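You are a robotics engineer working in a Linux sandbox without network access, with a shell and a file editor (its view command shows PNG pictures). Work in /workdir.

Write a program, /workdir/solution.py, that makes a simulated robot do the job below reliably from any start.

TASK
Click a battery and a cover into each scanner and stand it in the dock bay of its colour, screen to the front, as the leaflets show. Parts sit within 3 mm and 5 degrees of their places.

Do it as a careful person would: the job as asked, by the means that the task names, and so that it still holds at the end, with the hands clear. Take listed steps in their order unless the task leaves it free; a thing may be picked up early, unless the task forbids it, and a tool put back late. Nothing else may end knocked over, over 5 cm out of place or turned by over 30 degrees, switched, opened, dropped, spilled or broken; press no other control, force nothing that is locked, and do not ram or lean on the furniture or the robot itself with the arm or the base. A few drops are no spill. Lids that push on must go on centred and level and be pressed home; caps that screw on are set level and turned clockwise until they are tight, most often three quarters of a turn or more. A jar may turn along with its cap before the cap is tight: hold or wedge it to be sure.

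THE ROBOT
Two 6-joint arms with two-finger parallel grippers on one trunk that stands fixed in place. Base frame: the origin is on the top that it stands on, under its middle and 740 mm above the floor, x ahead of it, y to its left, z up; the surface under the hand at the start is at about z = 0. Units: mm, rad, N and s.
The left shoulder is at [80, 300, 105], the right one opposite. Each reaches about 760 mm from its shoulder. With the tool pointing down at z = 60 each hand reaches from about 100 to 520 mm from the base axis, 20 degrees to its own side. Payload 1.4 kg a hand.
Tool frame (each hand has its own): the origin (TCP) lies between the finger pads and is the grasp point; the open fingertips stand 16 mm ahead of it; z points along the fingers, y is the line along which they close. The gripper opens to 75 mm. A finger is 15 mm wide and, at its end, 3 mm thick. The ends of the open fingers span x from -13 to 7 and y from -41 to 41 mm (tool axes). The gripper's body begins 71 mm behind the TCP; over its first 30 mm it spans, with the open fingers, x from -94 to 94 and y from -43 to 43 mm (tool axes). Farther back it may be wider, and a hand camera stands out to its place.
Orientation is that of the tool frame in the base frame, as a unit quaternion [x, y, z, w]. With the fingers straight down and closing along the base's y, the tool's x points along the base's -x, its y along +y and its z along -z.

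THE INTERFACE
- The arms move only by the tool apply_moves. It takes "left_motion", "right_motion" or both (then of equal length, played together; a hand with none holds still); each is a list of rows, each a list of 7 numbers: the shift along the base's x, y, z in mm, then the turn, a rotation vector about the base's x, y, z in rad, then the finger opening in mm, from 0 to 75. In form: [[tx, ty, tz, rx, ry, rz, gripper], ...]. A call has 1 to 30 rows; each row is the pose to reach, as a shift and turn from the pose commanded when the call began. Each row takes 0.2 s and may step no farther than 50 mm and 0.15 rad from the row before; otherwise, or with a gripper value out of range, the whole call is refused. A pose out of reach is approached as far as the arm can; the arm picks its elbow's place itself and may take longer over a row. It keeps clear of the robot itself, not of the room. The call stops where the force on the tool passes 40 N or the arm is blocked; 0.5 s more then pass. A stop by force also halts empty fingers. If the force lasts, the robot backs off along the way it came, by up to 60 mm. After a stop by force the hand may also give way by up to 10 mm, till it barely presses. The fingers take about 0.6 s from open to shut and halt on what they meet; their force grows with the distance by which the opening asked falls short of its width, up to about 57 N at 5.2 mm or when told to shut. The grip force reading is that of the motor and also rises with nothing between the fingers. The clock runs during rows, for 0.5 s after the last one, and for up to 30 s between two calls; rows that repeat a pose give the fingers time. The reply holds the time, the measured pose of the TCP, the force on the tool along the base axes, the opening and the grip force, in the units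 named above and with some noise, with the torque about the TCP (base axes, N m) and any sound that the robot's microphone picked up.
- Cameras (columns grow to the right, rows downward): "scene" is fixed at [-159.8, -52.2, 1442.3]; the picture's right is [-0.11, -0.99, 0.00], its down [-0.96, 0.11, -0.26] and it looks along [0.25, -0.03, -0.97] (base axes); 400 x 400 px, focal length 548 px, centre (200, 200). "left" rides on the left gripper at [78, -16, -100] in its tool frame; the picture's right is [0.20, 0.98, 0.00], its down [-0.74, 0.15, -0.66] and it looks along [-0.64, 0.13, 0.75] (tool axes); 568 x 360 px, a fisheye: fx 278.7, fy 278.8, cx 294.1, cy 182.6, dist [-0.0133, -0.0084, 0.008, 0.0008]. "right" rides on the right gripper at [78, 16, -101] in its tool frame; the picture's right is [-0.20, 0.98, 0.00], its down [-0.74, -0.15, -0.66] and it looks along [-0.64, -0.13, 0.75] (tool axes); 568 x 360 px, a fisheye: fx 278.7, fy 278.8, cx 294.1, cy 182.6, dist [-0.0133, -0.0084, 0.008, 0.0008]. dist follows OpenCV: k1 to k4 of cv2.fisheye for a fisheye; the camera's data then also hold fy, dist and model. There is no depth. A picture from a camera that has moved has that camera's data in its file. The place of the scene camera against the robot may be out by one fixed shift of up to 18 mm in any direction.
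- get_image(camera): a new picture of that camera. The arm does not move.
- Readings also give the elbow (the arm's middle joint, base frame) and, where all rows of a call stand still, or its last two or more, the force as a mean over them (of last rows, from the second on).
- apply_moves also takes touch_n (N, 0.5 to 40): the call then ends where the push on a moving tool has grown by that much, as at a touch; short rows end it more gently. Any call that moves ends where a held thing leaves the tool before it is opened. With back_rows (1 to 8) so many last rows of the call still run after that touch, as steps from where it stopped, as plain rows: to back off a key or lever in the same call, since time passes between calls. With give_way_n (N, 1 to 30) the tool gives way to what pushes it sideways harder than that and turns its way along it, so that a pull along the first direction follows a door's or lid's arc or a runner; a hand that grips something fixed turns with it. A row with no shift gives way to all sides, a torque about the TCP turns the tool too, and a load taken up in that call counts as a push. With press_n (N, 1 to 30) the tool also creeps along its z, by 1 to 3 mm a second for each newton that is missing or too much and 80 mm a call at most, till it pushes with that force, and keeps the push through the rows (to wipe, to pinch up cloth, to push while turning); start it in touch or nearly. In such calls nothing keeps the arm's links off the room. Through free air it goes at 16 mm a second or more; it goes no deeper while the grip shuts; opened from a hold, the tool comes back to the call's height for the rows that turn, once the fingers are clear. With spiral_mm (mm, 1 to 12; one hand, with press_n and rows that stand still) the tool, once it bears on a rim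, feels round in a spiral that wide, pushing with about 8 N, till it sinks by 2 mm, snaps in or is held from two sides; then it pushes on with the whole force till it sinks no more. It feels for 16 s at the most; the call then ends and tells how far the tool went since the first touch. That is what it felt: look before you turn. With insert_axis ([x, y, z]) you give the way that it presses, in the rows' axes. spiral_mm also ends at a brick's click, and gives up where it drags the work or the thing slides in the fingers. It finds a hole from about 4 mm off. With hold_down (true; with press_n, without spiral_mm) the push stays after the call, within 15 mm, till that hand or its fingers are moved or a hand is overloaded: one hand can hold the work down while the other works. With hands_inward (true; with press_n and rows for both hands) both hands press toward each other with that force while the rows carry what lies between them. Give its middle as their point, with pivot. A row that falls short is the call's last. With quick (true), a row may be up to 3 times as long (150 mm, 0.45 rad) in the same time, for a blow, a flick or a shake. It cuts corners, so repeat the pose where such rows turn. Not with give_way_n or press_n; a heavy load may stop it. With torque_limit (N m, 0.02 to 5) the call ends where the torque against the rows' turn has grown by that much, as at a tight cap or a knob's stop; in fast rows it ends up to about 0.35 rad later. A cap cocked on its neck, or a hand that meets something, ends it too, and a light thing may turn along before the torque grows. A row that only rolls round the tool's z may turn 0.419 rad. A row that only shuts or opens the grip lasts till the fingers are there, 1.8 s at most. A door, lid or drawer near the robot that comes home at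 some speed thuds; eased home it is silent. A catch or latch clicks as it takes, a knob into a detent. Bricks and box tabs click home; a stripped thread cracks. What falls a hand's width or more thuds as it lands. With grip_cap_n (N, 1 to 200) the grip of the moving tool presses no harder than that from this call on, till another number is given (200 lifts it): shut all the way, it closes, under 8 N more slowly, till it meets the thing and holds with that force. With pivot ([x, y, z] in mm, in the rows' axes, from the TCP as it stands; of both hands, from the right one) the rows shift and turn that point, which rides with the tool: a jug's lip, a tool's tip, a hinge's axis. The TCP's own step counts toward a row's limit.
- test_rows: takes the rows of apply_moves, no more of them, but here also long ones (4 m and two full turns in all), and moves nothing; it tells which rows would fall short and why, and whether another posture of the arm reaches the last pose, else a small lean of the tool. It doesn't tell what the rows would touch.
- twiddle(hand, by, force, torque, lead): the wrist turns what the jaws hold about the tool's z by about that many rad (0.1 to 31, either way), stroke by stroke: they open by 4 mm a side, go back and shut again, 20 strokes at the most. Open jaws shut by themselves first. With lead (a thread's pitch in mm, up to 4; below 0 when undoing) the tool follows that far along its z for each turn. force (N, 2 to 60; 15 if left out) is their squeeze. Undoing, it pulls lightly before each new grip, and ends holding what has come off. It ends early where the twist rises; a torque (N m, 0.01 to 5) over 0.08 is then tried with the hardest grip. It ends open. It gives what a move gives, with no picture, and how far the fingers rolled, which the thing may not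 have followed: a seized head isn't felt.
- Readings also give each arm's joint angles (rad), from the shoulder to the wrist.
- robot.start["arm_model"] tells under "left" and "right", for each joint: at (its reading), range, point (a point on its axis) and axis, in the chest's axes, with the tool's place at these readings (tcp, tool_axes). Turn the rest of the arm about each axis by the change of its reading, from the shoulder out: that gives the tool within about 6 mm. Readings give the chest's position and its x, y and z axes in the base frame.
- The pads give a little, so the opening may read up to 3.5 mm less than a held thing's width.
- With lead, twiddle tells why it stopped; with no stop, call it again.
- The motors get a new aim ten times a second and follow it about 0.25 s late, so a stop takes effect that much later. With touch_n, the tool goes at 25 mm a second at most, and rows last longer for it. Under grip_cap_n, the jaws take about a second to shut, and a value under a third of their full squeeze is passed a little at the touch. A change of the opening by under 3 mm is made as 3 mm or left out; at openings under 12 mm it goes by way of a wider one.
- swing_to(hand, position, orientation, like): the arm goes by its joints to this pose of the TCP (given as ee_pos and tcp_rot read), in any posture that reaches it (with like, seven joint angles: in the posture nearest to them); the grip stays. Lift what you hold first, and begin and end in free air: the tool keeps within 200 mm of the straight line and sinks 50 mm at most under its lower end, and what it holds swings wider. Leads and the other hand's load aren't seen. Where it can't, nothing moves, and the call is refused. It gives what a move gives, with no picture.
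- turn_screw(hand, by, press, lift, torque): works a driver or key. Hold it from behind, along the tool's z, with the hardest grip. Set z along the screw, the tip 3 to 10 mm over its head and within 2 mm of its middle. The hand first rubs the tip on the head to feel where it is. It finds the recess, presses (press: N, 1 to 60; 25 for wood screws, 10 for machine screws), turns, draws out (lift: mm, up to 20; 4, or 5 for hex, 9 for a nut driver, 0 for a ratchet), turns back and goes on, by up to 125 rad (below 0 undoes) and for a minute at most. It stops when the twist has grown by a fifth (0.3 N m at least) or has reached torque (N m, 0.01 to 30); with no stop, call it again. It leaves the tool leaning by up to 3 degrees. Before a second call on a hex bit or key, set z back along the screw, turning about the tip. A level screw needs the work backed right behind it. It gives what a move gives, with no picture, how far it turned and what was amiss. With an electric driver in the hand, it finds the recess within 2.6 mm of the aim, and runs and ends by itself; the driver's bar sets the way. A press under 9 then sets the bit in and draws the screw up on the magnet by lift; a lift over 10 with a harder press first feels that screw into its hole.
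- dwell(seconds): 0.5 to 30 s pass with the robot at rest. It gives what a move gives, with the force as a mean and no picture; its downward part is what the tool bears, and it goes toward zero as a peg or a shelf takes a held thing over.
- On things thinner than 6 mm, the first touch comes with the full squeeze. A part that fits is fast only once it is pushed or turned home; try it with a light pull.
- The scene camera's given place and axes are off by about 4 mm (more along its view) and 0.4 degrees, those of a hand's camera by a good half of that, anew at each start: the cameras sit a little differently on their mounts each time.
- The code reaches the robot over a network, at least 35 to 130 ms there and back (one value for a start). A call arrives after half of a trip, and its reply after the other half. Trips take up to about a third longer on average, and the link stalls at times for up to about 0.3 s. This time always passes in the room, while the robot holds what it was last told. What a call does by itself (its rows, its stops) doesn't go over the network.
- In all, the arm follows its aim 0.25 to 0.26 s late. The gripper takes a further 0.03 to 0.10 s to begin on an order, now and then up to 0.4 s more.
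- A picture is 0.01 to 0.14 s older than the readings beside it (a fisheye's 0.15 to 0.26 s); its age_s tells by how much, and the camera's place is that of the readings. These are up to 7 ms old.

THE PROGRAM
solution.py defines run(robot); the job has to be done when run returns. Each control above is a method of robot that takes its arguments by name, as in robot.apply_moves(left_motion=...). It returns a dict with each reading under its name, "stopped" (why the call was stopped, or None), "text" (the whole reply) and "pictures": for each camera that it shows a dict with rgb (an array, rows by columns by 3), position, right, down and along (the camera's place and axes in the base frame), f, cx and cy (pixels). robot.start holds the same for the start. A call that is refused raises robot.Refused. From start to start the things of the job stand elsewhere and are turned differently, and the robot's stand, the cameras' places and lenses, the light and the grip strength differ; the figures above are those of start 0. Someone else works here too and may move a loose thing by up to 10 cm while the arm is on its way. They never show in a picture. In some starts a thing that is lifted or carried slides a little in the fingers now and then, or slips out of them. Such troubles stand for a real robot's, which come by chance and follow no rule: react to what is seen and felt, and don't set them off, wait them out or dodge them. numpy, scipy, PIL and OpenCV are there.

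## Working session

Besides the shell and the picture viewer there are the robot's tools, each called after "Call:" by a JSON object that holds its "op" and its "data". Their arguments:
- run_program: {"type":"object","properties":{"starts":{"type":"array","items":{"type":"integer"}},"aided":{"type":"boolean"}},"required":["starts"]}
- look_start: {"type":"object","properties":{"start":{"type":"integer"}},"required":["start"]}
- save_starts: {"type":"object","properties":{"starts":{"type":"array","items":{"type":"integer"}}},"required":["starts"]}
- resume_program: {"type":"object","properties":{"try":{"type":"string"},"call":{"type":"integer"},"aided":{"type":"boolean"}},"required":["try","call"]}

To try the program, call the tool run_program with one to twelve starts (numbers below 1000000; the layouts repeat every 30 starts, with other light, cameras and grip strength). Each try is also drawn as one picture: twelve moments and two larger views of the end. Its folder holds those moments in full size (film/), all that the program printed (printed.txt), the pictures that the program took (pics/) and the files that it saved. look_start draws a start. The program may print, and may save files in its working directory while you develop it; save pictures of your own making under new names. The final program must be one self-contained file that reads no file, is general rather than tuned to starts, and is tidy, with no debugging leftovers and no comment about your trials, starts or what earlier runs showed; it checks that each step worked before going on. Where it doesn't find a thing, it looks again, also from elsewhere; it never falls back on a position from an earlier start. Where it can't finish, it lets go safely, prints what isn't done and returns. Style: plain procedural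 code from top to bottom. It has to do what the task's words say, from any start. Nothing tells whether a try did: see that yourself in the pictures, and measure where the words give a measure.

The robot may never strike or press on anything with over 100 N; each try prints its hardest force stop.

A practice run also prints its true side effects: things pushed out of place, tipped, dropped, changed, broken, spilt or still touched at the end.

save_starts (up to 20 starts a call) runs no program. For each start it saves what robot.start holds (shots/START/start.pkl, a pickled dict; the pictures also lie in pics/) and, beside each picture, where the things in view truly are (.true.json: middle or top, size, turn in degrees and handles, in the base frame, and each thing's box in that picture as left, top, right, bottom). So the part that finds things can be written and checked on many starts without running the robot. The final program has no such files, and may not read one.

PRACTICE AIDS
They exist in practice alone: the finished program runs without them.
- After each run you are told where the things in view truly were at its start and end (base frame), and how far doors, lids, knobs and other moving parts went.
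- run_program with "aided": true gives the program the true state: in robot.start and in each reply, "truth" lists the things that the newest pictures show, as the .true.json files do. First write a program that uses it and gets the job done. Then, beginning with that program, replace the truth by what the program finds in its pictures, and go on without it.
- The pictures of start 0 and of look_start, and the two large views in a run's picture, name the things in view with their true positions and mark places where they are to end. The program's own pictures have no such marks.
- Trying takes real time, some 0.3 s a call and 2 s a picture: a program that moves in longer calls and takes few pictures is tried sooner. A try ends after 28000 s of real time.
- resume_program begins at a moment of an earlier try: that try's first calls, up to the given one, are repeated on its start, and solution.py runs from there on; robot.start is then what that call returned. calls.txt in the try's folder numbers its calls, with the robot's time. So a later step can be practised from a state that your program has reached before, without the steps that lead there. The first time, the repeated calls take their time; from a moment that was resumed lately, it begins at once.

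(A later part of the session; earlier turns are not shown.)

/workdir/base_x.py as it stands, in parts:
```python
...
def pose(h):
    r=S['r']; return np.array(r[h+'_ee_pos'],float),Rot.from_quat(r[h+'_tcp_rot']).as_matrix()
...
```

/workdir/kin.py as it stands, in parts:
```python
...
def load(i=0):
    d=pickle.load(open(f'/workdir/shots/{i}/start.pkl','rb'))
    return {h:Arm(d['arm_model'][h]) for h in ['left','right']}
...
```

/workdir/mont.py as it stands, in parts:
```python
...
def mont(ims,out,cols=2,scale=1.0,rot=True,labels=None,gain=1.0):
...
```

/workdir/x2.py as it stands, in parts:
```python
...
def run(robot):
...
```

Call:
{"op": "run_program", "data": {"starts": [0,3,14], "aided": true}}

```text
start 0: the program ran to its end; ended at 292 s after 318 calls; force stops 0; side effects: none; picture: runs/005_start0/film.png
truly, at the start (base frame, mm): parcel scanner middle [257.0, -79.0, 14.0], turned -89.0 degrees; parcel scanner middle [211.0, -255.0, 14.0], turned -82.0 degrees; parcel scanner middle [256.0, 23.0, 14.0], turned -99.0 degrees; parcel scanner middle [224.0, -169.0, 14.0], turned -89.0 degrees; scanner battery middle [79.0, 77.0, 9.0], turned -90.0 degrees; battery cover middle [192.0, -338.0, 7.0], turned -87.0 degrees; scanner battery middle [153.0, 222.0, 9.0], turned -93.0 degrees; battery cover middle [297.0, -530.0, 7.0], turned -85.0 degrees; scanner battery middle [354.0, 119.0, 9.0], turned -63.0 degrees; battery cover middle [326.0, -357.0, 7.0], turned -58.0 degrees; scanner battery middle [200.0, 153.0, 9.0], turned -98.0 degrees; battery cover middle [334.0, -452.0, 7.0], turned -86.0 degrees; leaflet middle [551.0, -339.0, 133.0], turned -91.0 degrees; leaflet middle [552.0, 151.0, 133.0], turned -87.0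 degrees; trial parcel middle [753.0, 356.0, 88.0], turned 97.0 degrees; trial parcel middle [755.0, 358.0, 120.0], turned 81.0 degrees
truly, at the end (base frame, mm): parcel scanner middle [257.0, -79.0, 14.0], turned -89.0 degrees; parcel scanner middle [211.0, -255.0, 14.0], turned -82.0 degrees; parcel scanner middle [212.0, 56.0, 14.0], turned -98.0 degrees; parcel scanner middle [224.0, -169.0, 14.0], turned -89.0 degrees; scanner battery middle [79.0, 77.0, 9.0], turned -90.0 degrees; battery cover middle [192.0, -338.0, 7.0], turned -87.0 degrees; scanner battery middle [153.0, 222.0, 9.0], turned -93.0 degrees; battery cover middle [297.0, -530.0, 7.0], turned -85.0 degrees; scanner battery middle [354.0, 119.0, 9.0], turned -63.0 degrees; battery cover middle [326.0, -357.0, 7.0], turned -58.0 degrees; scanner battery middle [200.0, 153.0, 9.0], turned -98.0 degrees; battery cover middle [334.0, -452.0, 7.0], turned -86.0 degrees; leaflet middle [551.0, -339.0, 133.0], turned -91.0 degrees; leaflet middle [552.0, 151.0, 133.0], turned -87.0 degrees
5  82.99] err [-7.24  5.25 -7.99] [-1.65  1.71 -1.11] F [1.3, 2.7, 0.6]
right goto [ 231. -255.   70.] err [ 4.3 -2.3  2.9] [-0.92 -0.92 -0.46] F [2.1, 0.3, 1.0]
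right goto [ 231. -255.   70.] err [ 0.6 -0.6  0. ] [ 0.34 -0.23  0.23] F [1.6, 2.1, 0.2]
step right [1.5 0.  0. ] [ 0.  -0.1 -0.1] [0. 0. 0.]
step right [1.5 0.  0. ] [ 0.2  0.  -0.1] [ 0.   -0.11 -0.  ]
step right [1.5 0.  0. ] [ 0.5 -0.8 -0.1] [-0.   -0.    0.11]
step right [1.5 0.  0. ] [ 0.4 -0.3 -0.1] [0. 0. 0.]
step right [1.5 0.  0. ] [-0.1 -1.2 -0.9] [-0.    0.46  0.  ]
step right [1.5 0.  0. ] [ 0.2 -0.2 -0.4] [-0.12  0.23  0.  ]
step right [-1.5  0.   0. ] [0.2 0.1 0. ] [ 0.   -0.11 -0.  ]
step right [-1.5  0.   0. ] [ 0.1 -0.6  0.1] [0. 0. 0.]
step right [-1.5  0.   0. ] [0. 0. 0.] [ 0.11  0.   -0.  ]
step right [-1.5  0.   0. ] [-0.1  0.   0.1] [0. 0. 0.]
step right [-1.5  0.   0. ] [0.1 0.2 0.3] [ 0.   -0.11 -0.  ]
step right [-1.5  0.   0. ] [0.1 0.5 1.2] [ 0.12 -0.57  0.11]
step right [0.  1.5 0. ] [-0.2  0.6  0.2] [-0.    0.11  0.12]
step right [0.  1.5 0. ] [-0.2  0.5 -0.2] [-0.   -0.    0.11]
step right [0.  1.5 0. ] [-0.2  1.6  0. ] [0. 0. 0.]
step right [0.  1.5 0. ] [-0.4  1.4 -0.2] [0. 0. 0.]
step right [0.  1.5 0. ] [-0.3  1.6 -0.1] [0. 0. 0.]
step right [0.  1.5 0. ] [-0.5  1.8  0.1] [0. 0. 0.]
step right [ 0.  -1.5  0. ] [-0.1 -0.4 -0.1] [0. 0. 0.]
step right [ 0.  -1.5  0. ] [ 0.1 -0.4  0. ] [ 0.    0.   -0.11]
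step right [ 0.  -1.5  0. ] [-0.1 -0.7  0.1] [ 0.    0.   -0.11]
step right [ 0.  -1.5  0. ] [ 0.3 -0.3 -0.2] [ 0.   -0.11 -0.12]
step right [ 0.  -1.5  0. ] [-0.7 -2.2 -0.3] [-0.    0.23  0.  ]
step right [ 0.  -1.5  0. ] [ 0.1 -1.6  0. ] [0. 0. 0.]
step right [0.  0.  1.5] [-0.1 -0.7  0.2] [-0.    0.11  0.  ]
step right [0.  0.  1.5] [-0.3 -0.1  0.1] [-0.12  0.11 -0.11]
step right [0.  0.  1.5] [-0.9 -0.2  0.3] [-0.    0.11  0.11]
step right [0.  0.  1.5] [-0.8 -0.4  0.5] [-0.    0.23  0.  ]
step right [0.  0.  1.5] [-0.6  0.2  1.1] [-0.11  0.11  0.12]
step right [0.  0.  1.5] [ 0.3 -0.2  1.4] [-0.    0.   -0.11]
step right [ 0.   0.  -1.5] [0.2 0.  0.1] [0. 0. 0.]
step right [ 0.   0.  -1.5] [ 0.4  0.1 -0.1] [ 0.11 -0.11 -0.  ]
step right [ 0.   0.  -1.5] [ 0.3 -0.5  0. ] [ 0.   -0.11 -0.  ]
step right [ 0.   0.  -1.5] [ 0.2  0.  -0.1] [0. 0. 0.]
step right [ 0.   0.  -1.5] [ 1.6  0.4 -0.6] [ 0.   -0.46 -0.  ]
step right [ 0.   0.  -1.5] [ 0.2  0.3 -1.3] [ 0.   -0.11 -0.  ]
right goto [ 300 -300  170] err [ 0.6  0.8 -5. ] [-0.07  0.3  -0.25] F [0.4, 0.1, -0.4]

start 3: the program ran to its end; ended at 278 s after 318 calls; force stops 0; side effects: none; picture: runs/005_start3/film.png
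truly, at the start (base frame, mm): parcel scanner middle [321.0, -24.0, 14.0], turned -95.0 degrees; parcel scanner middle [268.0, -198.0, 14.0], turned -89.0 degrees; parcel scanner middle [310.0, 91.0, 14.0], turned -82.0 degrees; parcel scanner middle [313.0, -111.0, 14.0], turned -93.0 degrees; scanner battery middle [159.0, 49.0, 9.0], turned 107.0 degrees; battery cover middle [223.0, -291.0, 7.0], turned -72.0 degrees; scanner battery middle [175.0, 237.0, 9.0], turned -96.0 degrees; battery cover middle [352.0, -488.0, 7.0], turned -88.0 degrees; scanner battery middle [280.0, 173.0, 9.0], turned -87.0 degrees; battery cover middle [381.0, -309.0, 7.0], turned -108.0 degrees; scanner battery middle [290.0, 272.0, 9.0], turned -166.0 degrees; battery cover middle [280.0, -400.0, 7.0], turned 179.0 degrees; leaflet middle [607.0, -288.0, 133.0], turned -91.0 degrees; leaflet middle [597.0, 194.0, 133.0], turned -87.0 degrees; trial parcel middle [795.0, 248.0, 25.0], turned 98.0 degrees; trial parcel middle [803.0, 406.0, 88.0], turned 97.0 degrees
truly, at the end (base frame, mm): parcel scanner middle [321.0, -24.0, 14.0], turned -95.0 degrees; parcel scanner middle [268.0, -198.0, 14.0], turned -89.0 degrees; parcel scanner middle [310.0, 91.0, 14.0], turned -82.0 degrees; parcel scanner middle [313.0, -111.0, 14.0], turned -93.0 degrees; scanner battery middle [159.0, 49.0, 9.0], turned 107.0 degrees; battery cover middle [223.0, -291.0, 7.0], turned -72.0 degrees; scanner battery middle [175.0, 237.0, 9.0], turned -96.0 degrees; battery cover middle [352.0, -488.0, 7.0], turned -88.0 degrees; scanner battery middle [280.0, 173.0, 9.0], turned -87.0 degrees; battery cover middle [381.0, -309.0, 7.0], turned -108.0 degrees; scanner battery middle [290.0, 272.0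, 9.0], turned -166.0 degrees; battery cover middle [280.0, -400.0, 7.0], turned 179.0 degrees; leaflet middle [607.0, -288.0, 133.0], turned -91.0 degrees; leaflet middle [597.0, 194.0, 133.0], turned -87.0 degrees
3.6, -4.3, -1.5]
right goto [301.24 -92.85  82.99] err [-2.34  4.45 -7.59] [-0.87  2.07 -2.  ] F [3.1, 2.3, 1.0]
right goto [ 288. -198.   70.] err [ 1.1 -1.8  4. ] [-1.6  -0.69  1.83] F [1.7, 1.1, 0.3]
right goto [ 288. -198.   70.] err [0.3 1.3 0.9] [ 0.   -0.23  0.34] F [1.3, 0.7, 0.8]
step right [1.5 0.  0. ] [ 0.4 -0.2 -0.1] [0.11 0.   0.  ]
step right [1.5 0.  0. ] [ 0.4 -0.8  0. ] [ 0.    0.   -0.34]
step right [1.5 0.  0. ] [0.1 0.  0. ] [0. 0. 0.]
step right [1.5 0.  0. ] [ 0.2 -0.3  0. ] [0. 0. 0.]
step right [1.5 0.  0. ] [ 1.1 -0.7  0.4] [-0.   -0.11 -0.11]
step right [1.5 0.  0. ] [ 0.3  0.  -0.2] [0. 0. 0.]
step right [-1.5  0.   0. ] [0.  0.1 0.1] [ 0.    0.   -0.11]
step right [-1.5  0.   0. ] [0.1 0.  0. ] [0. 0. 0.]
step right [-1.5  0.   0. ] [0.  0.  0.1] [ 0.11 -0.    0.  ]
step right [-1.5  0.   0. ] [-0.1  0.2  0. ] [-0.   -0.11  0.11]
step right [-1.5  0.   0. ] [-0.1  0.   0. ] [0. 0. 0.]
step right [-1.5  0.   0. ] [-1.7 -0.3 -0.8] [-0.11  0.34 -0.11]
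step right [0.  1.5 0. ] [-0.2  1.1 -0.1] [ 0.    0.   -0.11]
step right [0.  1.5 0. ] [-0.1  0.3  0. ] [0. 0. 0.]
step right [0.  1.5 0. ] [-0.5  1.3 -0.1] [ 0.    0.   -0.11]
step right [0.  1.5 0. ] [-0.6  1.1  0.1] [0. 0. 0.]
step right [0.  1.5 0. ] [-0.6  1.6  0.1] [0. 0. 0.]
step right [0.  1.5 0. ] [-0.2  0.7  0.2] [0. 0. 0.]
step right [ 0.  -1.5  0. ] [ 0.1 -0.2  0. ] [0. 0. 0.]
step right [ 0.  -1.5  0. ] [ 0.2 -0.4  0. ] [ 0.    0.   -0.11]
step right [ 0.  -1.5  0. ] [ 0.1 -0.5 -0.1] [ 0.    0.   -0.11]
step right [ 0.  -1.5  0. ] [ 0.1 -0.4  0. ] [ 0.    0.   -0.11]
step right [ 0.  -1.5  0. ] [ 0.2 -0.4 -0.1] [0. 0. 0.]
step right [ 0.  -1.5  0. ] [ 0.4 -1.6  0. ] [0. 0. 0.]
step right [0.  0.  1.5] [-0.2 -0.1  0.1] [0. 0. 0.]
step right [0.  0.  1.5] [-0.1 -0.1  0.1] [0.   0.11 0.  ]
step right [0.  0.  1.5] [-1.1 -0.2  0.2] [-0.11  0.23  0.  ]
step right [0.  0.  1.5] [-0.8 -0.4  0.3] [-0.11  0.12  0.  ]
step right [0.  0.  1.5] [-1.2 -0.6  0.4] [-0.11  0.34 -0.11]
step right [0.  0.  1.5] [-0.5 -0.3  1. ] [0.   0.11 0.11]
step right [ 0.   0.  -1.5] [0.2 0.  0. ] [0. 0. 0.]
step right [ 0.   0.  -1.5] [0.3 0.1 0. ] [-0.   -0.11 -0.11]
step right [ 0.   0.  -1.5] [0.2 0.2 0.1] [0. 0. 0.]
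step right [ 0.   0.  -1.5] [ 1.4  0.4 -0.4] [ 0.11 -0.34  0.11]
step right [ 0.   0.  -1.5] [ 1.2  0.2 -0.2] [ 0.11 -0.23 -0.11]
step right [ 0.   0.  -1.5] [ 0.9  0.8 -0.2] [ 0.11 -0.23  0.11]
right goto [ 300 -300  170] err [-0.8 -1.1 -4.7] [ 0.1  -0.04 -0.56] F [-0.1, 1.1, -2.4]

start 14: the program ran to its end; ended at 277 s after 318 calls; force stops 0; side effects: none; picture: runs/005_start14/film.png
truly, at the start (base frame, mm): parcel scanner middle [263.0, 94.0, 14.0], turned 79.0 degrees; parcel scanner middle [263.0, -110.0, 14.0], turned -88.0 degrees; parcel scanner middle [304.0, 205.0, 14.0], turned -96.0 degrees; parcel scanner middle [291.0, 3.0, 14.0], turned -87.0 degrees; scanner battery middle [145.0, 230.0, 9.0], turned -118.0 degrees; battery cover middle [176.0, -199.0, 7.0], turned -124.0 degrees; scanner battery middle [254.0, 397.0, 9.0], turned -124.0 degrees; battery cover middle [231.0, -340.0, 7.0], turned -59.0 degrees; scanner battery middle [355.0, 295.0, 9.0], turned -90.0 degrees; battery cover middle [440.0, -241.0, 7.0], turned -109.0 degrees; scanner battery middle [445.0, 397.0, 9.0], turned -87.0 degrees; battery cover middle [305.0, -215.0, 7.0], turned -178.0 degrees; leaflet middle [604.0, 273.0, 133.0], turned -90.0 degrees; leaflet middle [604.0, -197.0, 133.0], turned -90.0 degrees; trial parcel middle [795.0, 348.0, 25.0], turned 98.0 degrees
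truly, at the end (base frame, mm): parcel scanner middle [263.0, 94.0, 14.0], turned 79.0 degrees; parcel scanner middle [263.0, -110.0, 14.0], turned -88.0 degrees; parcel scanner middle [304.0, 205.0, 14.0], turned -96.0 degrees; parcel scanner middle [291.0, 3.0, 14.0], turned -87.0 degrees; scanner battery middle [145.0, 230.0, 9.0], turned -118.0 degrees; battery cover middle [176.0, -199.0, 7.0], turned -124.0 degrees; scanner battery middle [254.0, 397.0, 9.0], turned -124.0 degrees; battery cover middle [231.0, -340.0, 7.0], turned -59.0 degrees; scanner battery middle [355.0, 295.0, 9.0], turned -90.0 degrees; battery cover middle [440.0, -241.0, 7.0], turned -109.0 degrees; scanner battery middle [445.0, 397.0, 9.0], turned -87.0 degrees; battery cover middle [305.0, -215.0, 7.0], turned -178.0 degrees; leaflet middle [604.0, 273.0, 133.0], turned -90.0 degrees; leaflet middle [604.0, -197.0, 133.0], turned -90.0 degrees
.85  82.99] err [-0.94  6.25 -5.79] [-0.33  1.95 -1.84] F [2.4, 2.9, 0.9]
right goto [ 283. -110.   70.] err [ 2.5 -4.8  1.9] [-1.72 -0.69  1.37] F [3.2, 2.3, 0.1]
right goto [ 283. -110.   70.] err [0.  0.4 0.3] [-0.11  0.11 -0.11] F [2.9, 2.5, 0.4]
step right [1.5 0.  0. ] [ 0.  -0.1  0. ] [0. 0. 0.]
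step right [1.5 0.  0. ] [ 0.  -0.1  0. ] [0. 0. 0.]
step right [1.5 0.  0. ] [ 0.6 -0.9 -0.3] [-0.   -0.   -0.23]
step right [1.5 0.  0. ] [ 1.1 -1.   0.1] [-0.   -0.   -0.11]
step right [1.5 0.  0. ] [ 0.2 -0.1  0. ] [-0.   -0.   -0.11]
step right [1.5 0.  0. ] [2.1 0.2 1.2] [ 0.23 -0.23 -0.23]
step right [-1.5  0.   0. ] [0.  0.2 0.2] [-0.   -0.11 -0.  ]
step right [-1.5  0.   0. ] [0.  0.3 0. ] [0. 0. 0.]
step right [-1.5  0.   0. ] [-0.4  0.5  0. ] [ 0.11 -0.    0.11]
step right [-1.5  0.   0. ] [-0.9  0.4  0.2] [-0.   -0.    0.11]
step right [-1.5  0.   0. ] [0.  0.1 0. ] [0. 0. 0.]
step right [-1.5  0.   0. ] [-1.2 -0.1 -0.9] [-0.23  0.23  0.11]
step right [0.  1.5 0. ] [-0.7  1.   0. ] [ 0.    0.   -0.11]
step right [0.  1.5 0. ] [-0.3  0.3  0. ] [0. 0. 0.]
step right [0.  1.5 0. ] [-1.2  1.9 -0.1] [ 0.    0.   -0.11]
step right [0.  1.5 0. ] [-0.1  1.2 -0.4] [ 0.11 -0.12  0.  ]
step right [0.  1.5 0. ] [-0.8  0.9  0.2] [0. 0. 0.]
step right [0.  1.5 0. ] [-1.   1.2  0. ] [ 0.11 -0.    0.  ]
step right [ 0.  -1.5  0. ] [ 0.2 -0.3  0. ] [0. 0. 0.]
step right [ 0.  -1.5  0. ] [ 0.3 -0.6  0. ] [ 0.    0.   -0.11]
step right [ 0.  -1.5  0. ] [ 0.4 -0.4  0. ] [ 0.    0.   -0.11]
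step right [ 0.  -1.5  0. ] [ 0.2 -0.2  0.2] [0. 0. 0.]
step right [ 0.  -1.5  0. ] [ 0.5 -0.4 -0.1] [ 0.    0.   -0.11]
step right [ 0.  -1.5  0. ] [ 0.1 -1.2 -1.1] [-0.11  0.12 -0.11]
step right [0.  0.  1.5] [ 0.2 -0.5  0.1] [0. 0. 0.]
step right [0.  0.  1.5] [ 0.  -0.1  0.4] [0. 0. 0.]
step right [0.  0.  1.5] [-0.2 -0.4  0.7] [ 0.11 -0.    0.  ]
step right [0.  0.  1.5] [-1.5 -0.9  0.2] [-0.34  0.35  0.  ]
step right [0.  0.  1.5] [-1.  -0.7  0.6] [-0.23  0.23  0.  ]
step right [0.  0.  1.5] [-1.  -0.7  0.3] [ 0.    0.11 -0.  ]
step right [ 0.   0.  -1.5] [0.1 0.1 0. ] [0. 0. 0.]
step right [ 0.   0.  -1.5] [0.4 0.1 0. ] [-0.   -0.11  0.  ]
step right [ 0.   0.  -1.5] [ 0.2 -0.1  0. ] [0. 0. 0.]
step right [ 0.   0.  -1.5] [ 0.9  0.9 -0.2] [ 0.23 -0.12 -0.12]
step right [ 0.   0.  -1.5] [ 0.9  0.7 -0.3] [ 0.11 -0.23  0.11]
step right [ 0.   0.  -1.5] [ 0.8  0.7 -0.2] [ 0.23 -0.23 -0.  ]
right goto [ 300 -300  170] err [-1.7 -1.5 -5.2] [-0.01  0.77 -0.58] F [-0.8, 1.0, -1.8]
```

```bash
cd /workdir
cat > cam.py <<'EOF'
import numpy as np, cv2, pickle
from scipy.spatial.transform import Rotation as Rot
np.set_printoptions(precision=2,suppress=True,linewidth=170)
def rv(v): return Rot.from_rotvec(v).as_matrix()
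def lg(R): return Rot.from_matrix(R).as_rotvec()
def frame(R,p):
    T=np.eye(4); T[:3,:3]=R; T[:3,3]=p; return T
def inv(T): return frame(T[:3,:3].T,-T[:3,:3].T@T[:3,3])
def tf(T,P): return np.asarray(P)@T[:3,:3].T+T[:3,3]
def campose(p): return frame(Rot.from_matrix(np.array([p['right'],p['down'],p['along']]).T).as_matrix(),p['position'])
def project(p,P):
    r=np.hypot(P[...,0],P[...,1])+1e-9; th=np.arctan2(r,P[...,2]); k=p['dist']; t2=th*th
    s=th*(1+t2*(k[0]+t2*(k[1]+t2*(k[2]+t2*k[3]))))/r
    return np.stack([p['cx']+p['f']*s*P[...,0],p['cy']+p['fy']*s*P[...,1]],-1)
def rays(p,uv):
    uv=np.asarray(uv,float); x=(uv[...,0]-p['cx'])/p['f']; y=(uv[...,1]-p['cy'])/p['fy']; d=np.hypot(x,y)+1e-12; th=d.copy(); k=p['dist']
    for _ in range(5):
        t2=th*th; th=d/(1+t2*(k[0]+t2*(k[1]+t2*(k[2]+t2*k[3]))))
    return np.stack([np.sin(th)*x/d,np.sin(th)*y/d,np.cos(th)],-1)
def ortho(p,Tco,z,xr,yr,res=8):
    xs=np.arange(xr[0],xr[1],1/res); ys=np.arange(yr[1],yr[0],-1/res)
    X,Y=np.meshgrid(xs,ys); uv=project(p,tf(Tco,np.stack([X,Y,X*0+z],-1))).astype(np.float32)
    return cv2.remap(p['rgb'],uv[...,0],uv[...,1],cv2.INTER_CUBIC)
EOF
python3 -c "
from cam import *; from mont import mont
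L=pickle.load(open('runs/005_start3/log.pkl','rb'))
print(len(L)); 
for t,h,p,r in L[1:3]+L[45:47]:
    T=frame(Rot.from_quat(r[h+'_tcp_rot']).as_matrix(),r[h+'_ee_pos']); print(h,inv(T)@campose(p),p['cx'],p['cy'],p['dist'],r[h+'_finger_gap'])
idx=[1,3,4,6,8,10,12,14,47,48,51,53]
mont([L[i][2]['rgb'][...,::-1] for i in idx],'tmp/a.png',3,1.0,labels=idx,gain=1.2)
"
```

```text
89
left [[   0.2    -0.74   -0.64   77.89]
 [   0.98    0.15    0.13  -16.66]
 [   0.     -0.66    0.75 -100.52]
 [   0.      0.      0.      1.  ]] 294.1 182.6 [-0.01 -0.01  0.01  0.  ] 75.0
left [[   0.2    -0.74   -0.64   77.76]
 [   0.98    0.15    0.13  -16.63]
 [   0.     -0.66    0.75 -100.43]
 [   0.      0.      0.      1.  ]] 294.1 182.6 [-0.01 -0.01  0.01  0.  ] 50.0
right [[ -0.2   -0.74  -0.64  78.54]
 [  0.98  -0.15  -0.13  15.86]
 [ -0.    -0.66   0.75 -99.65]
 [  0.     0.     0.     1.  ]] 294.1 182.6 [-0.01 -0.01  0.01  0.  ] 75.0
right [[  -0.2    -0.74   -0.64   77.99]
 [   0.98   -0.15   -0.13   15.96]
 [   0.     -0.66    0.75 -100.11]
 [   0.      0.      0.      1.  ]] 294.1 182.6 [-0.01 -0.01  0.01  0.  ] 50.0
```

View /workdir/tmp/a.png

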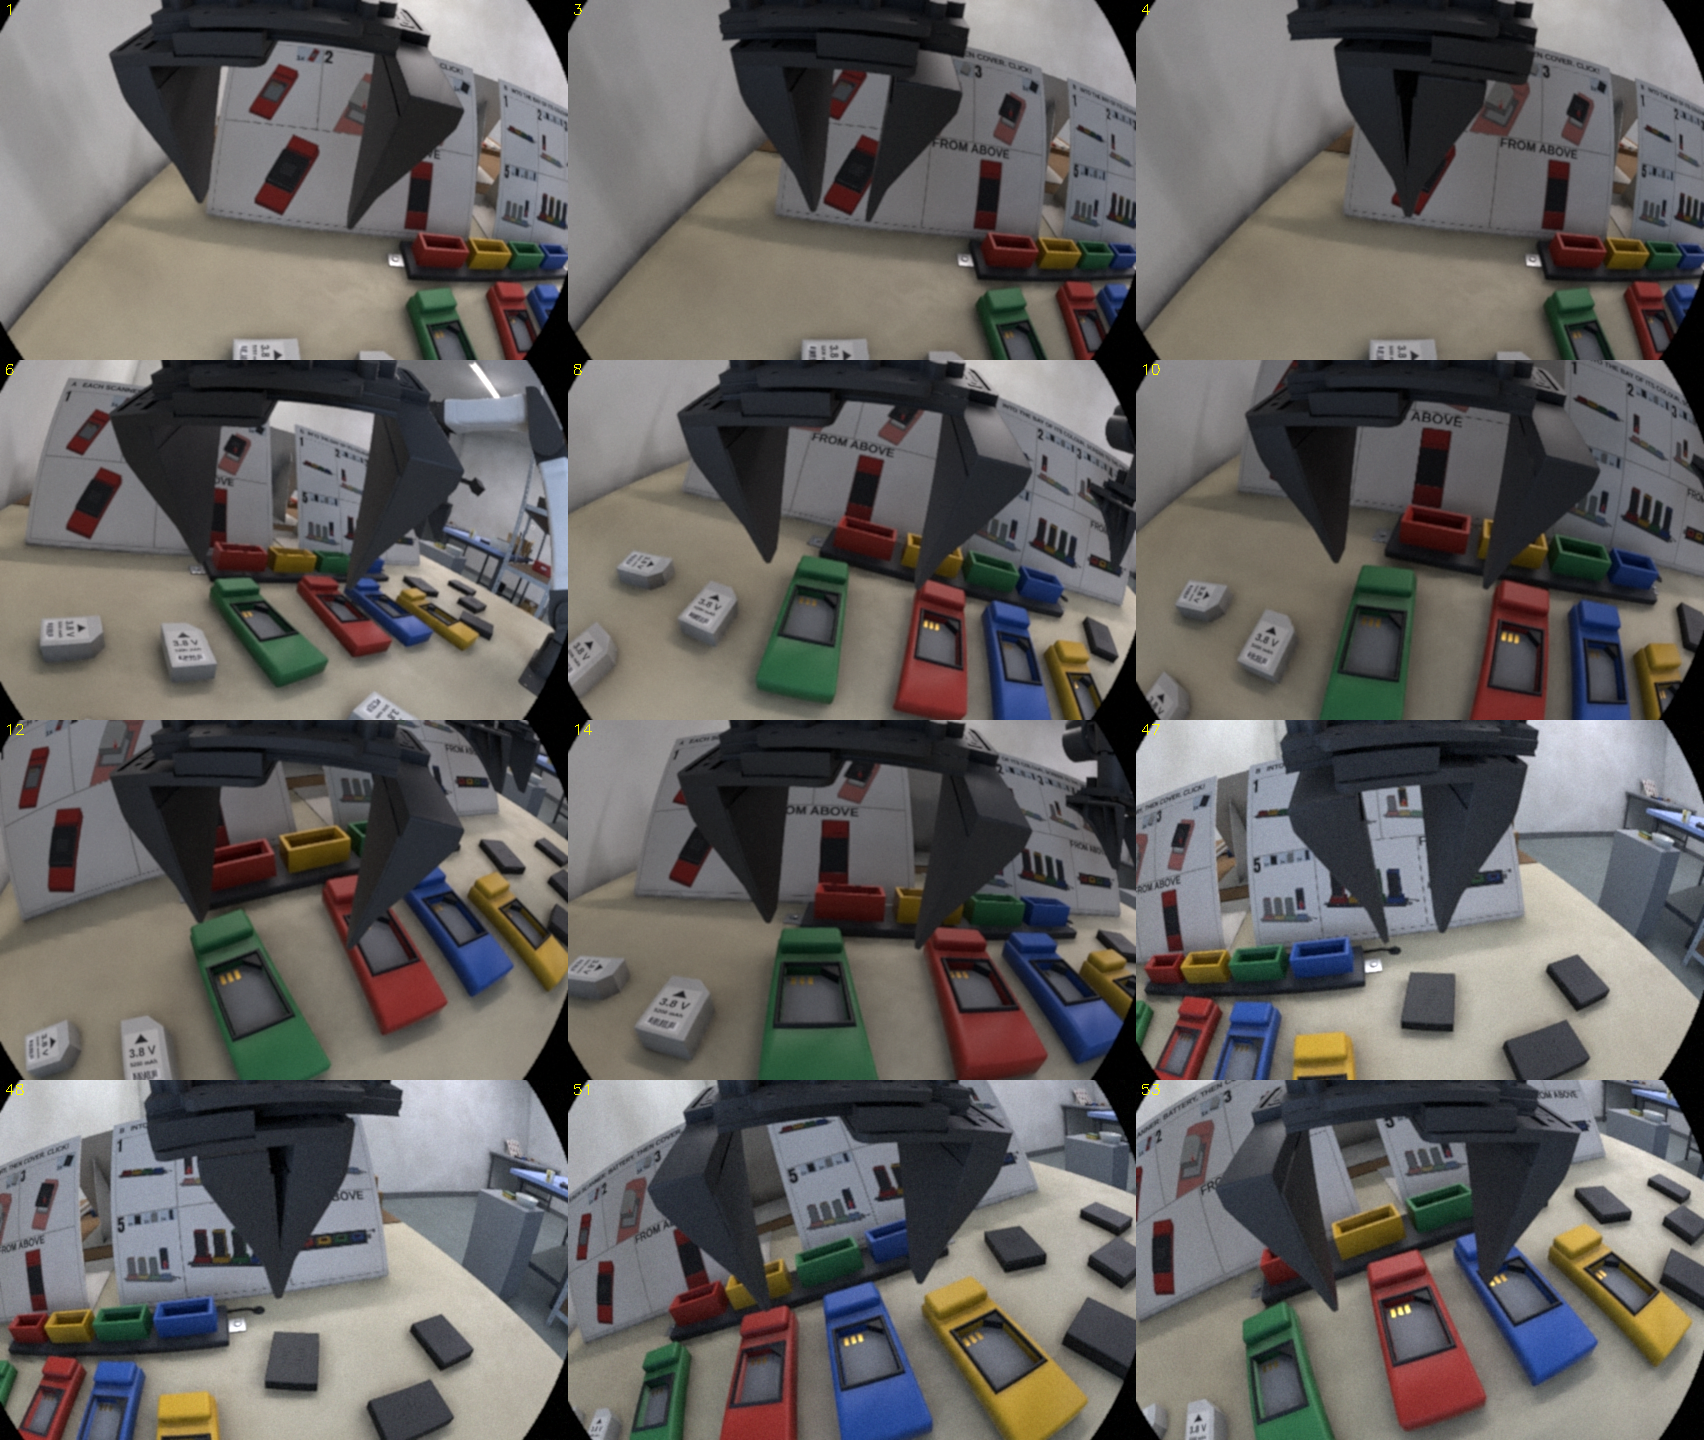

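```bash
cd /workdir; python3 -c "
from cam import *; from mont import mont
L=pickle.load(open('runs/005_start0/log.pkl','rb'))
out=[]
for h in ['left','right']:
    ims=np.array([l[2]['rgb'] for l in L if l[1]==h and l[0]=='rnd']).astype(float)
    a=np.percentile(ims,75,axis=0)
    row=[]
    g25=[l for l in L if l[1]==h and l[0]=='fing'][2]
    print(g25[3][h+'_finger_gap'])
    for im,x0,x1 in ((a,80,480),(g25[2]['rgb'],150,450)):
        im=(255*(im/255.)**0.55).astype(np.uint8)[110:360,x0:x1,::-1]
        im=cv2.resize(im,None,fx=2.5,fy=2.5,interpolation=cv2.INTER_CUBIC)
        for x in range((x0+49)//50*50,x1,50):
            cv2.line(im,(int((x-x0+.5)*2.5),0),(int((x-x0+.5)*2.5),8),(0,0,255)); cv2.putText(im,str(x),(int((x-x0)*2.5)-12,20),0,0.4,(0,0,255))
        for y in range(150,360,50):
            cv2.line(im,(0,int((y-110+.5)*2.5)),(8,int((y-110+.5)*2.5)),(0,0,255)); cv2.putText(im,str(y),(10,int((y-110)*2.5)+4),0,0.4,(0,0,255))
        row.append(im)
    out.append(np.hstack(row))
cv2.imwrite('tmp/a.png',np.vstack(out))
"
```

```text
25.0
25.0
```

View /workdir/tmp/a.png

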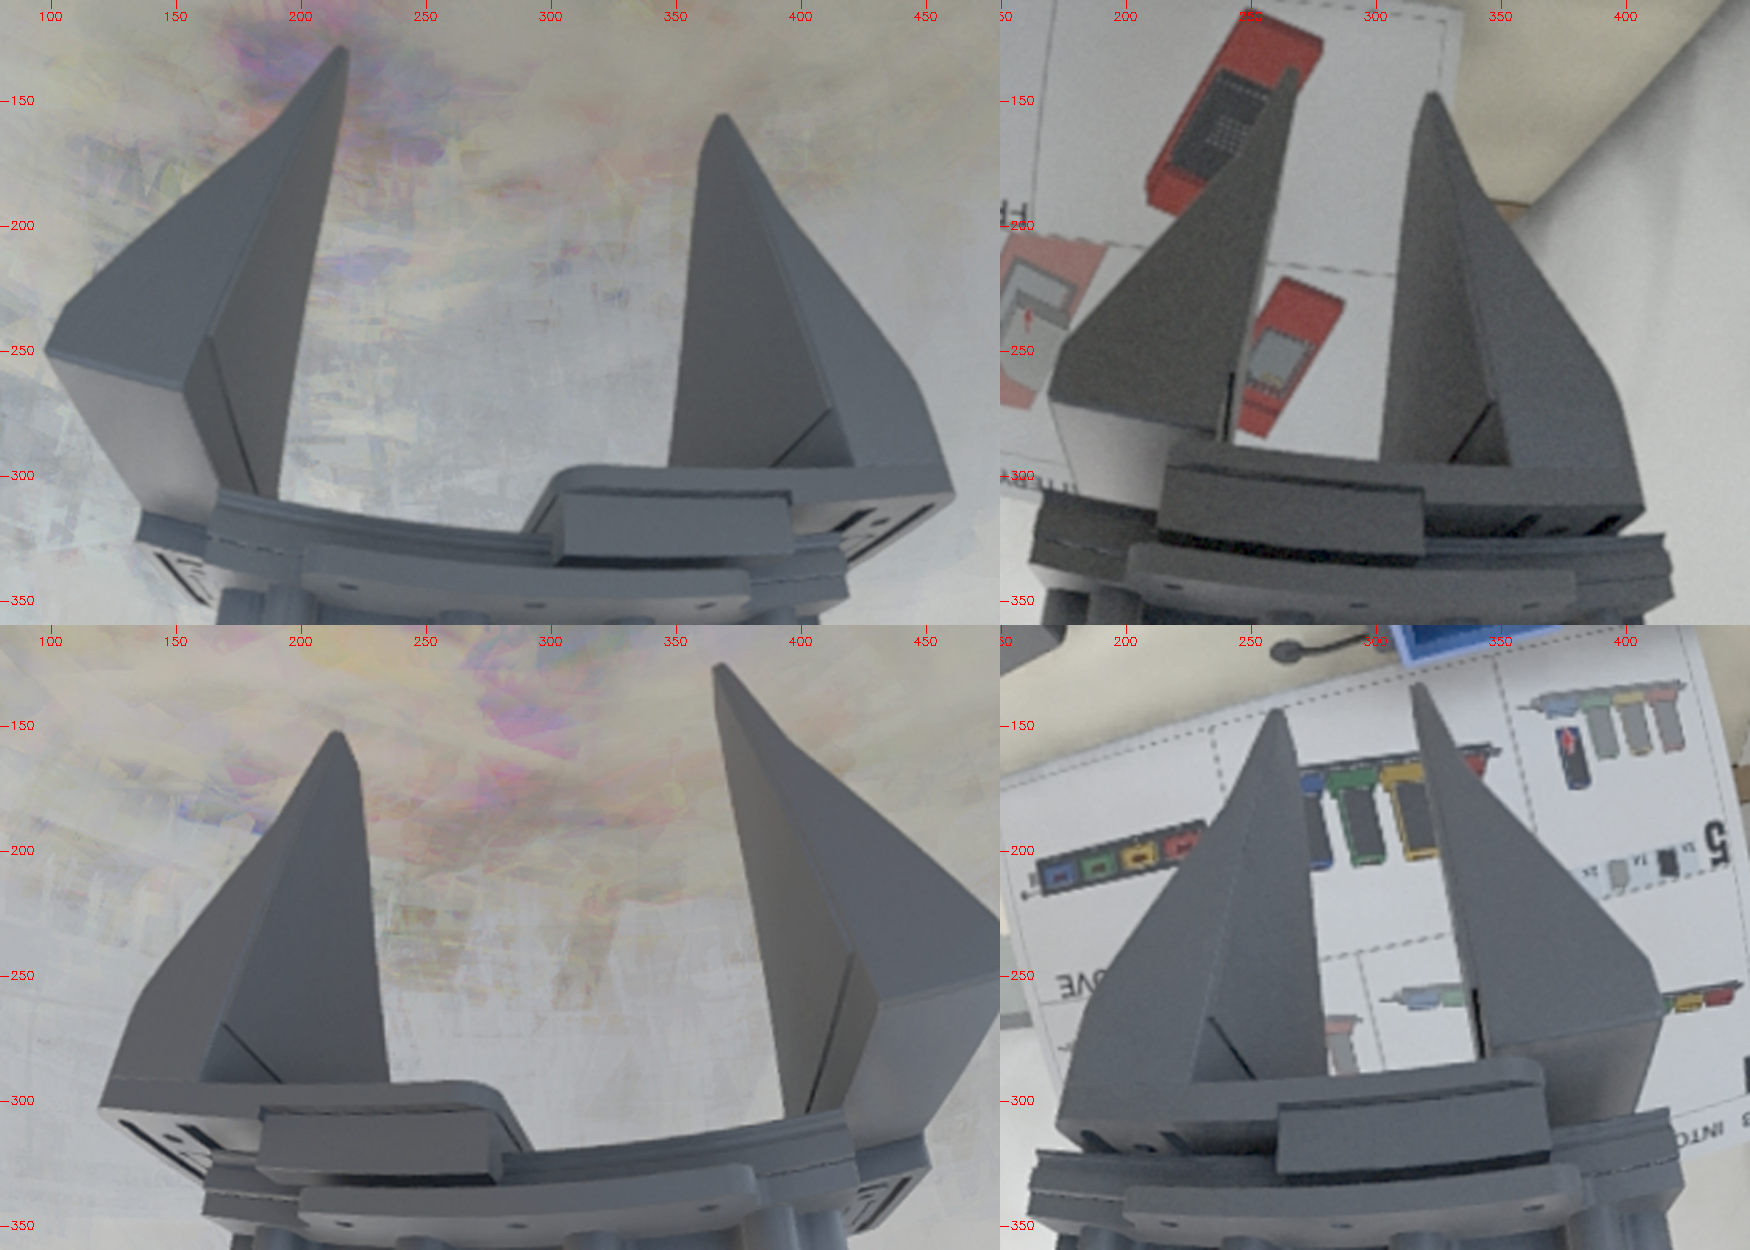

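```bash
cd /workdir; cat > tmp/tri.py <<'EOF'
import sys; sys.path.insert(0,'/workdir')
from cam import *
for s in (0,3,14):
  L=pickle.load(open(f'runs/005_start{s}/log.pkl','rb'))
  for h in ('left','right'):
    Ts=[inv(frame(Rot.from_quat(r[h+'_tcp_rot']).as_matrix(),r[h+'_ee_pos']))@campose(p) for t,hh,p,r in L if hh==h]
    print(s,h,np.mean([T[:3,3] for T in Ts],0),np.std([T[:3,3] for T in Ts],0),np.round(Rot.from_matrix([T[:3,:3] for T in Ts]).mean().as_rotvec(),4))
L=pickle.load(open('runs/005_start0/log.pkl','rb')); h='left'
Ts=[inv(frame(Rot.from_quat(r[h+'_tcp_rot']).as_matrix(),r[h+'_ee_pos']))@campose(p) for t,hh,p,r in L if hh==h]
T=frame(Rot.from_matrix([T[:3,:3] for T in Ts]).mean().as_matrix(),np.mean([T[:3,3] for T in Ts],0)); p=L[1][2]
def tri(a,b,sg,name):
    A=np.zeros((3,3));B=np.zeros(3)
    for uv,g in (((80+a[0]/2.5-.5,110+a[1]/2.5-.5),75),((150+(b[0]-1000)/2.5-.5,110+b[1]/2.5-.5),25)):
        d=T[:3,:3]@rays(p,uv); o=T[:3,3]-[0,sg*g/2,0]; M=np.eye(3)-np.outer(d,d); A+=M; B+=M@o
    print(sg,name,np.linalg.solve(A,B))
for n,a,b in [('tip',(342,46),(1291,68)),('knee',(272,122),(1240,150)),('oc',(65,305),(1063,343)),('or',(46,350),(1049,400)),('ir',(182,390),(1219,432)),('pad',(209,338),(1231,372))]: tri(a,b,-1,n)
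for n,a,b in [('tip',(723,115),(1433,92)),('fartip',(703,152),(1416,125)),('knee',(785,210),(1480,190)),('oc',(918,375),(1613,375)),('bo',(944,462),(1636,462)),('bi',(853,466),(1511,465)),('pad',(830,409),(1493,400)),('far',(668,466),(1380,460)),('plate',(565,467),(1180,440)),('plate2',(956,495),(1645,512))]: tri(a,b,1,n)
def onplane(a,y):
    d=T[:3,:3]@rays(p,(80+a[0]/2.5-.5,110+a[1]/2.5-.5)); o=T[:3,3]; print(a,o+d*(y-o[1])/d[1])
for a in [(346,48),(349,62),(345,100),(277,500),(209,338),(182,390),(250,490)]: onplane(a,-37.5)
for a in [(718,116),(703,152),(697,200),(668,466),(830,409),(775,466),(853,466)]: onplane(a,37.5)
EOF
python3 tmp/tri.py
```

```text
0 left [  78.48  -16.46 -100.59] [0.26 0.18 0.13] [-0.6  -0.49  1.3 ]
0 right [  78.52   16.34 -100.25] [0.19 0.24 0.17] [-0.51 -0.63  1.69]
3 left [  77.75  -16.42 -100.44] [0.16 0.29 0.23] [-0.6  -0.49  1.3 ]
3 right [  78.17   15.93 -100.11] [0.28 0.22 0.18] [-0.51 -0.63  1.69]
14 left [  78.42  -15.88 -100.65] [0.17 0.33 0.17] [-0.6  -0.49  1.3 ]
14 right [  78.22   16.54 -100.14] [0.19 0.19 0.16] [-0.51 -0.63  1.69]
-1 tip [ 5.98 -3.08 15.72]
-1 knee [  5.42  -9.38 -10.72]
-1 oc [  7.53 -26.05 -55.44]
-1 or [  7.1  -25.81 -62.89]
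-1 ir [  8.44  -5.61 -63.99]
-1 pad [  6.62  -5.21 -54.81]
1 tip [ 6.45  0.31 14.46]
1 fartip [-1.92 -1.3  12.99]
1 knee [  7.41   5.9  -14.33]
1 oc [  6.79  22.26 -49.08]
1 bo [  5.62  23.1  -63.53]
1 bi [  6.83   4.2  -64.34]
1 pad [  6.75   2.92 -54.96]
1 far [-50.6    1.51 -35.59]
1 plate [  3.88 -35.12 -63.77]
1 plate2 [  5.8   22.9  -70.23]
(346, 48) [ 12.89 -37.5    4.66]
(349, 62) [  7.67 -37.5    8.3 ]
(345, 100) [  0.36 -37.5    6.25]
(277, 500) [-35.71 -37.5  -58.26]
(209, 338) [ 20.85 -37.5  -63.93]
(182, 390) [ 23.24 -37.5  -71.61]
(250, 490) [-13.83 -37.5  -65.7 ]
(718, 116) [ 5.   37.5  15.83]
(703, 152) [-4.59 37.5  15.46]
(697, 200) [-12.14  37.5    8.13]
(668, 466) [-47.04  37.5  -37.29]
(830, 409) [ 10.37  37.5  -57.41]
(775, 466) [ -6.18  37.5  -57.59]
(853, 466) [ 11.97  37.5  -67.03]
```

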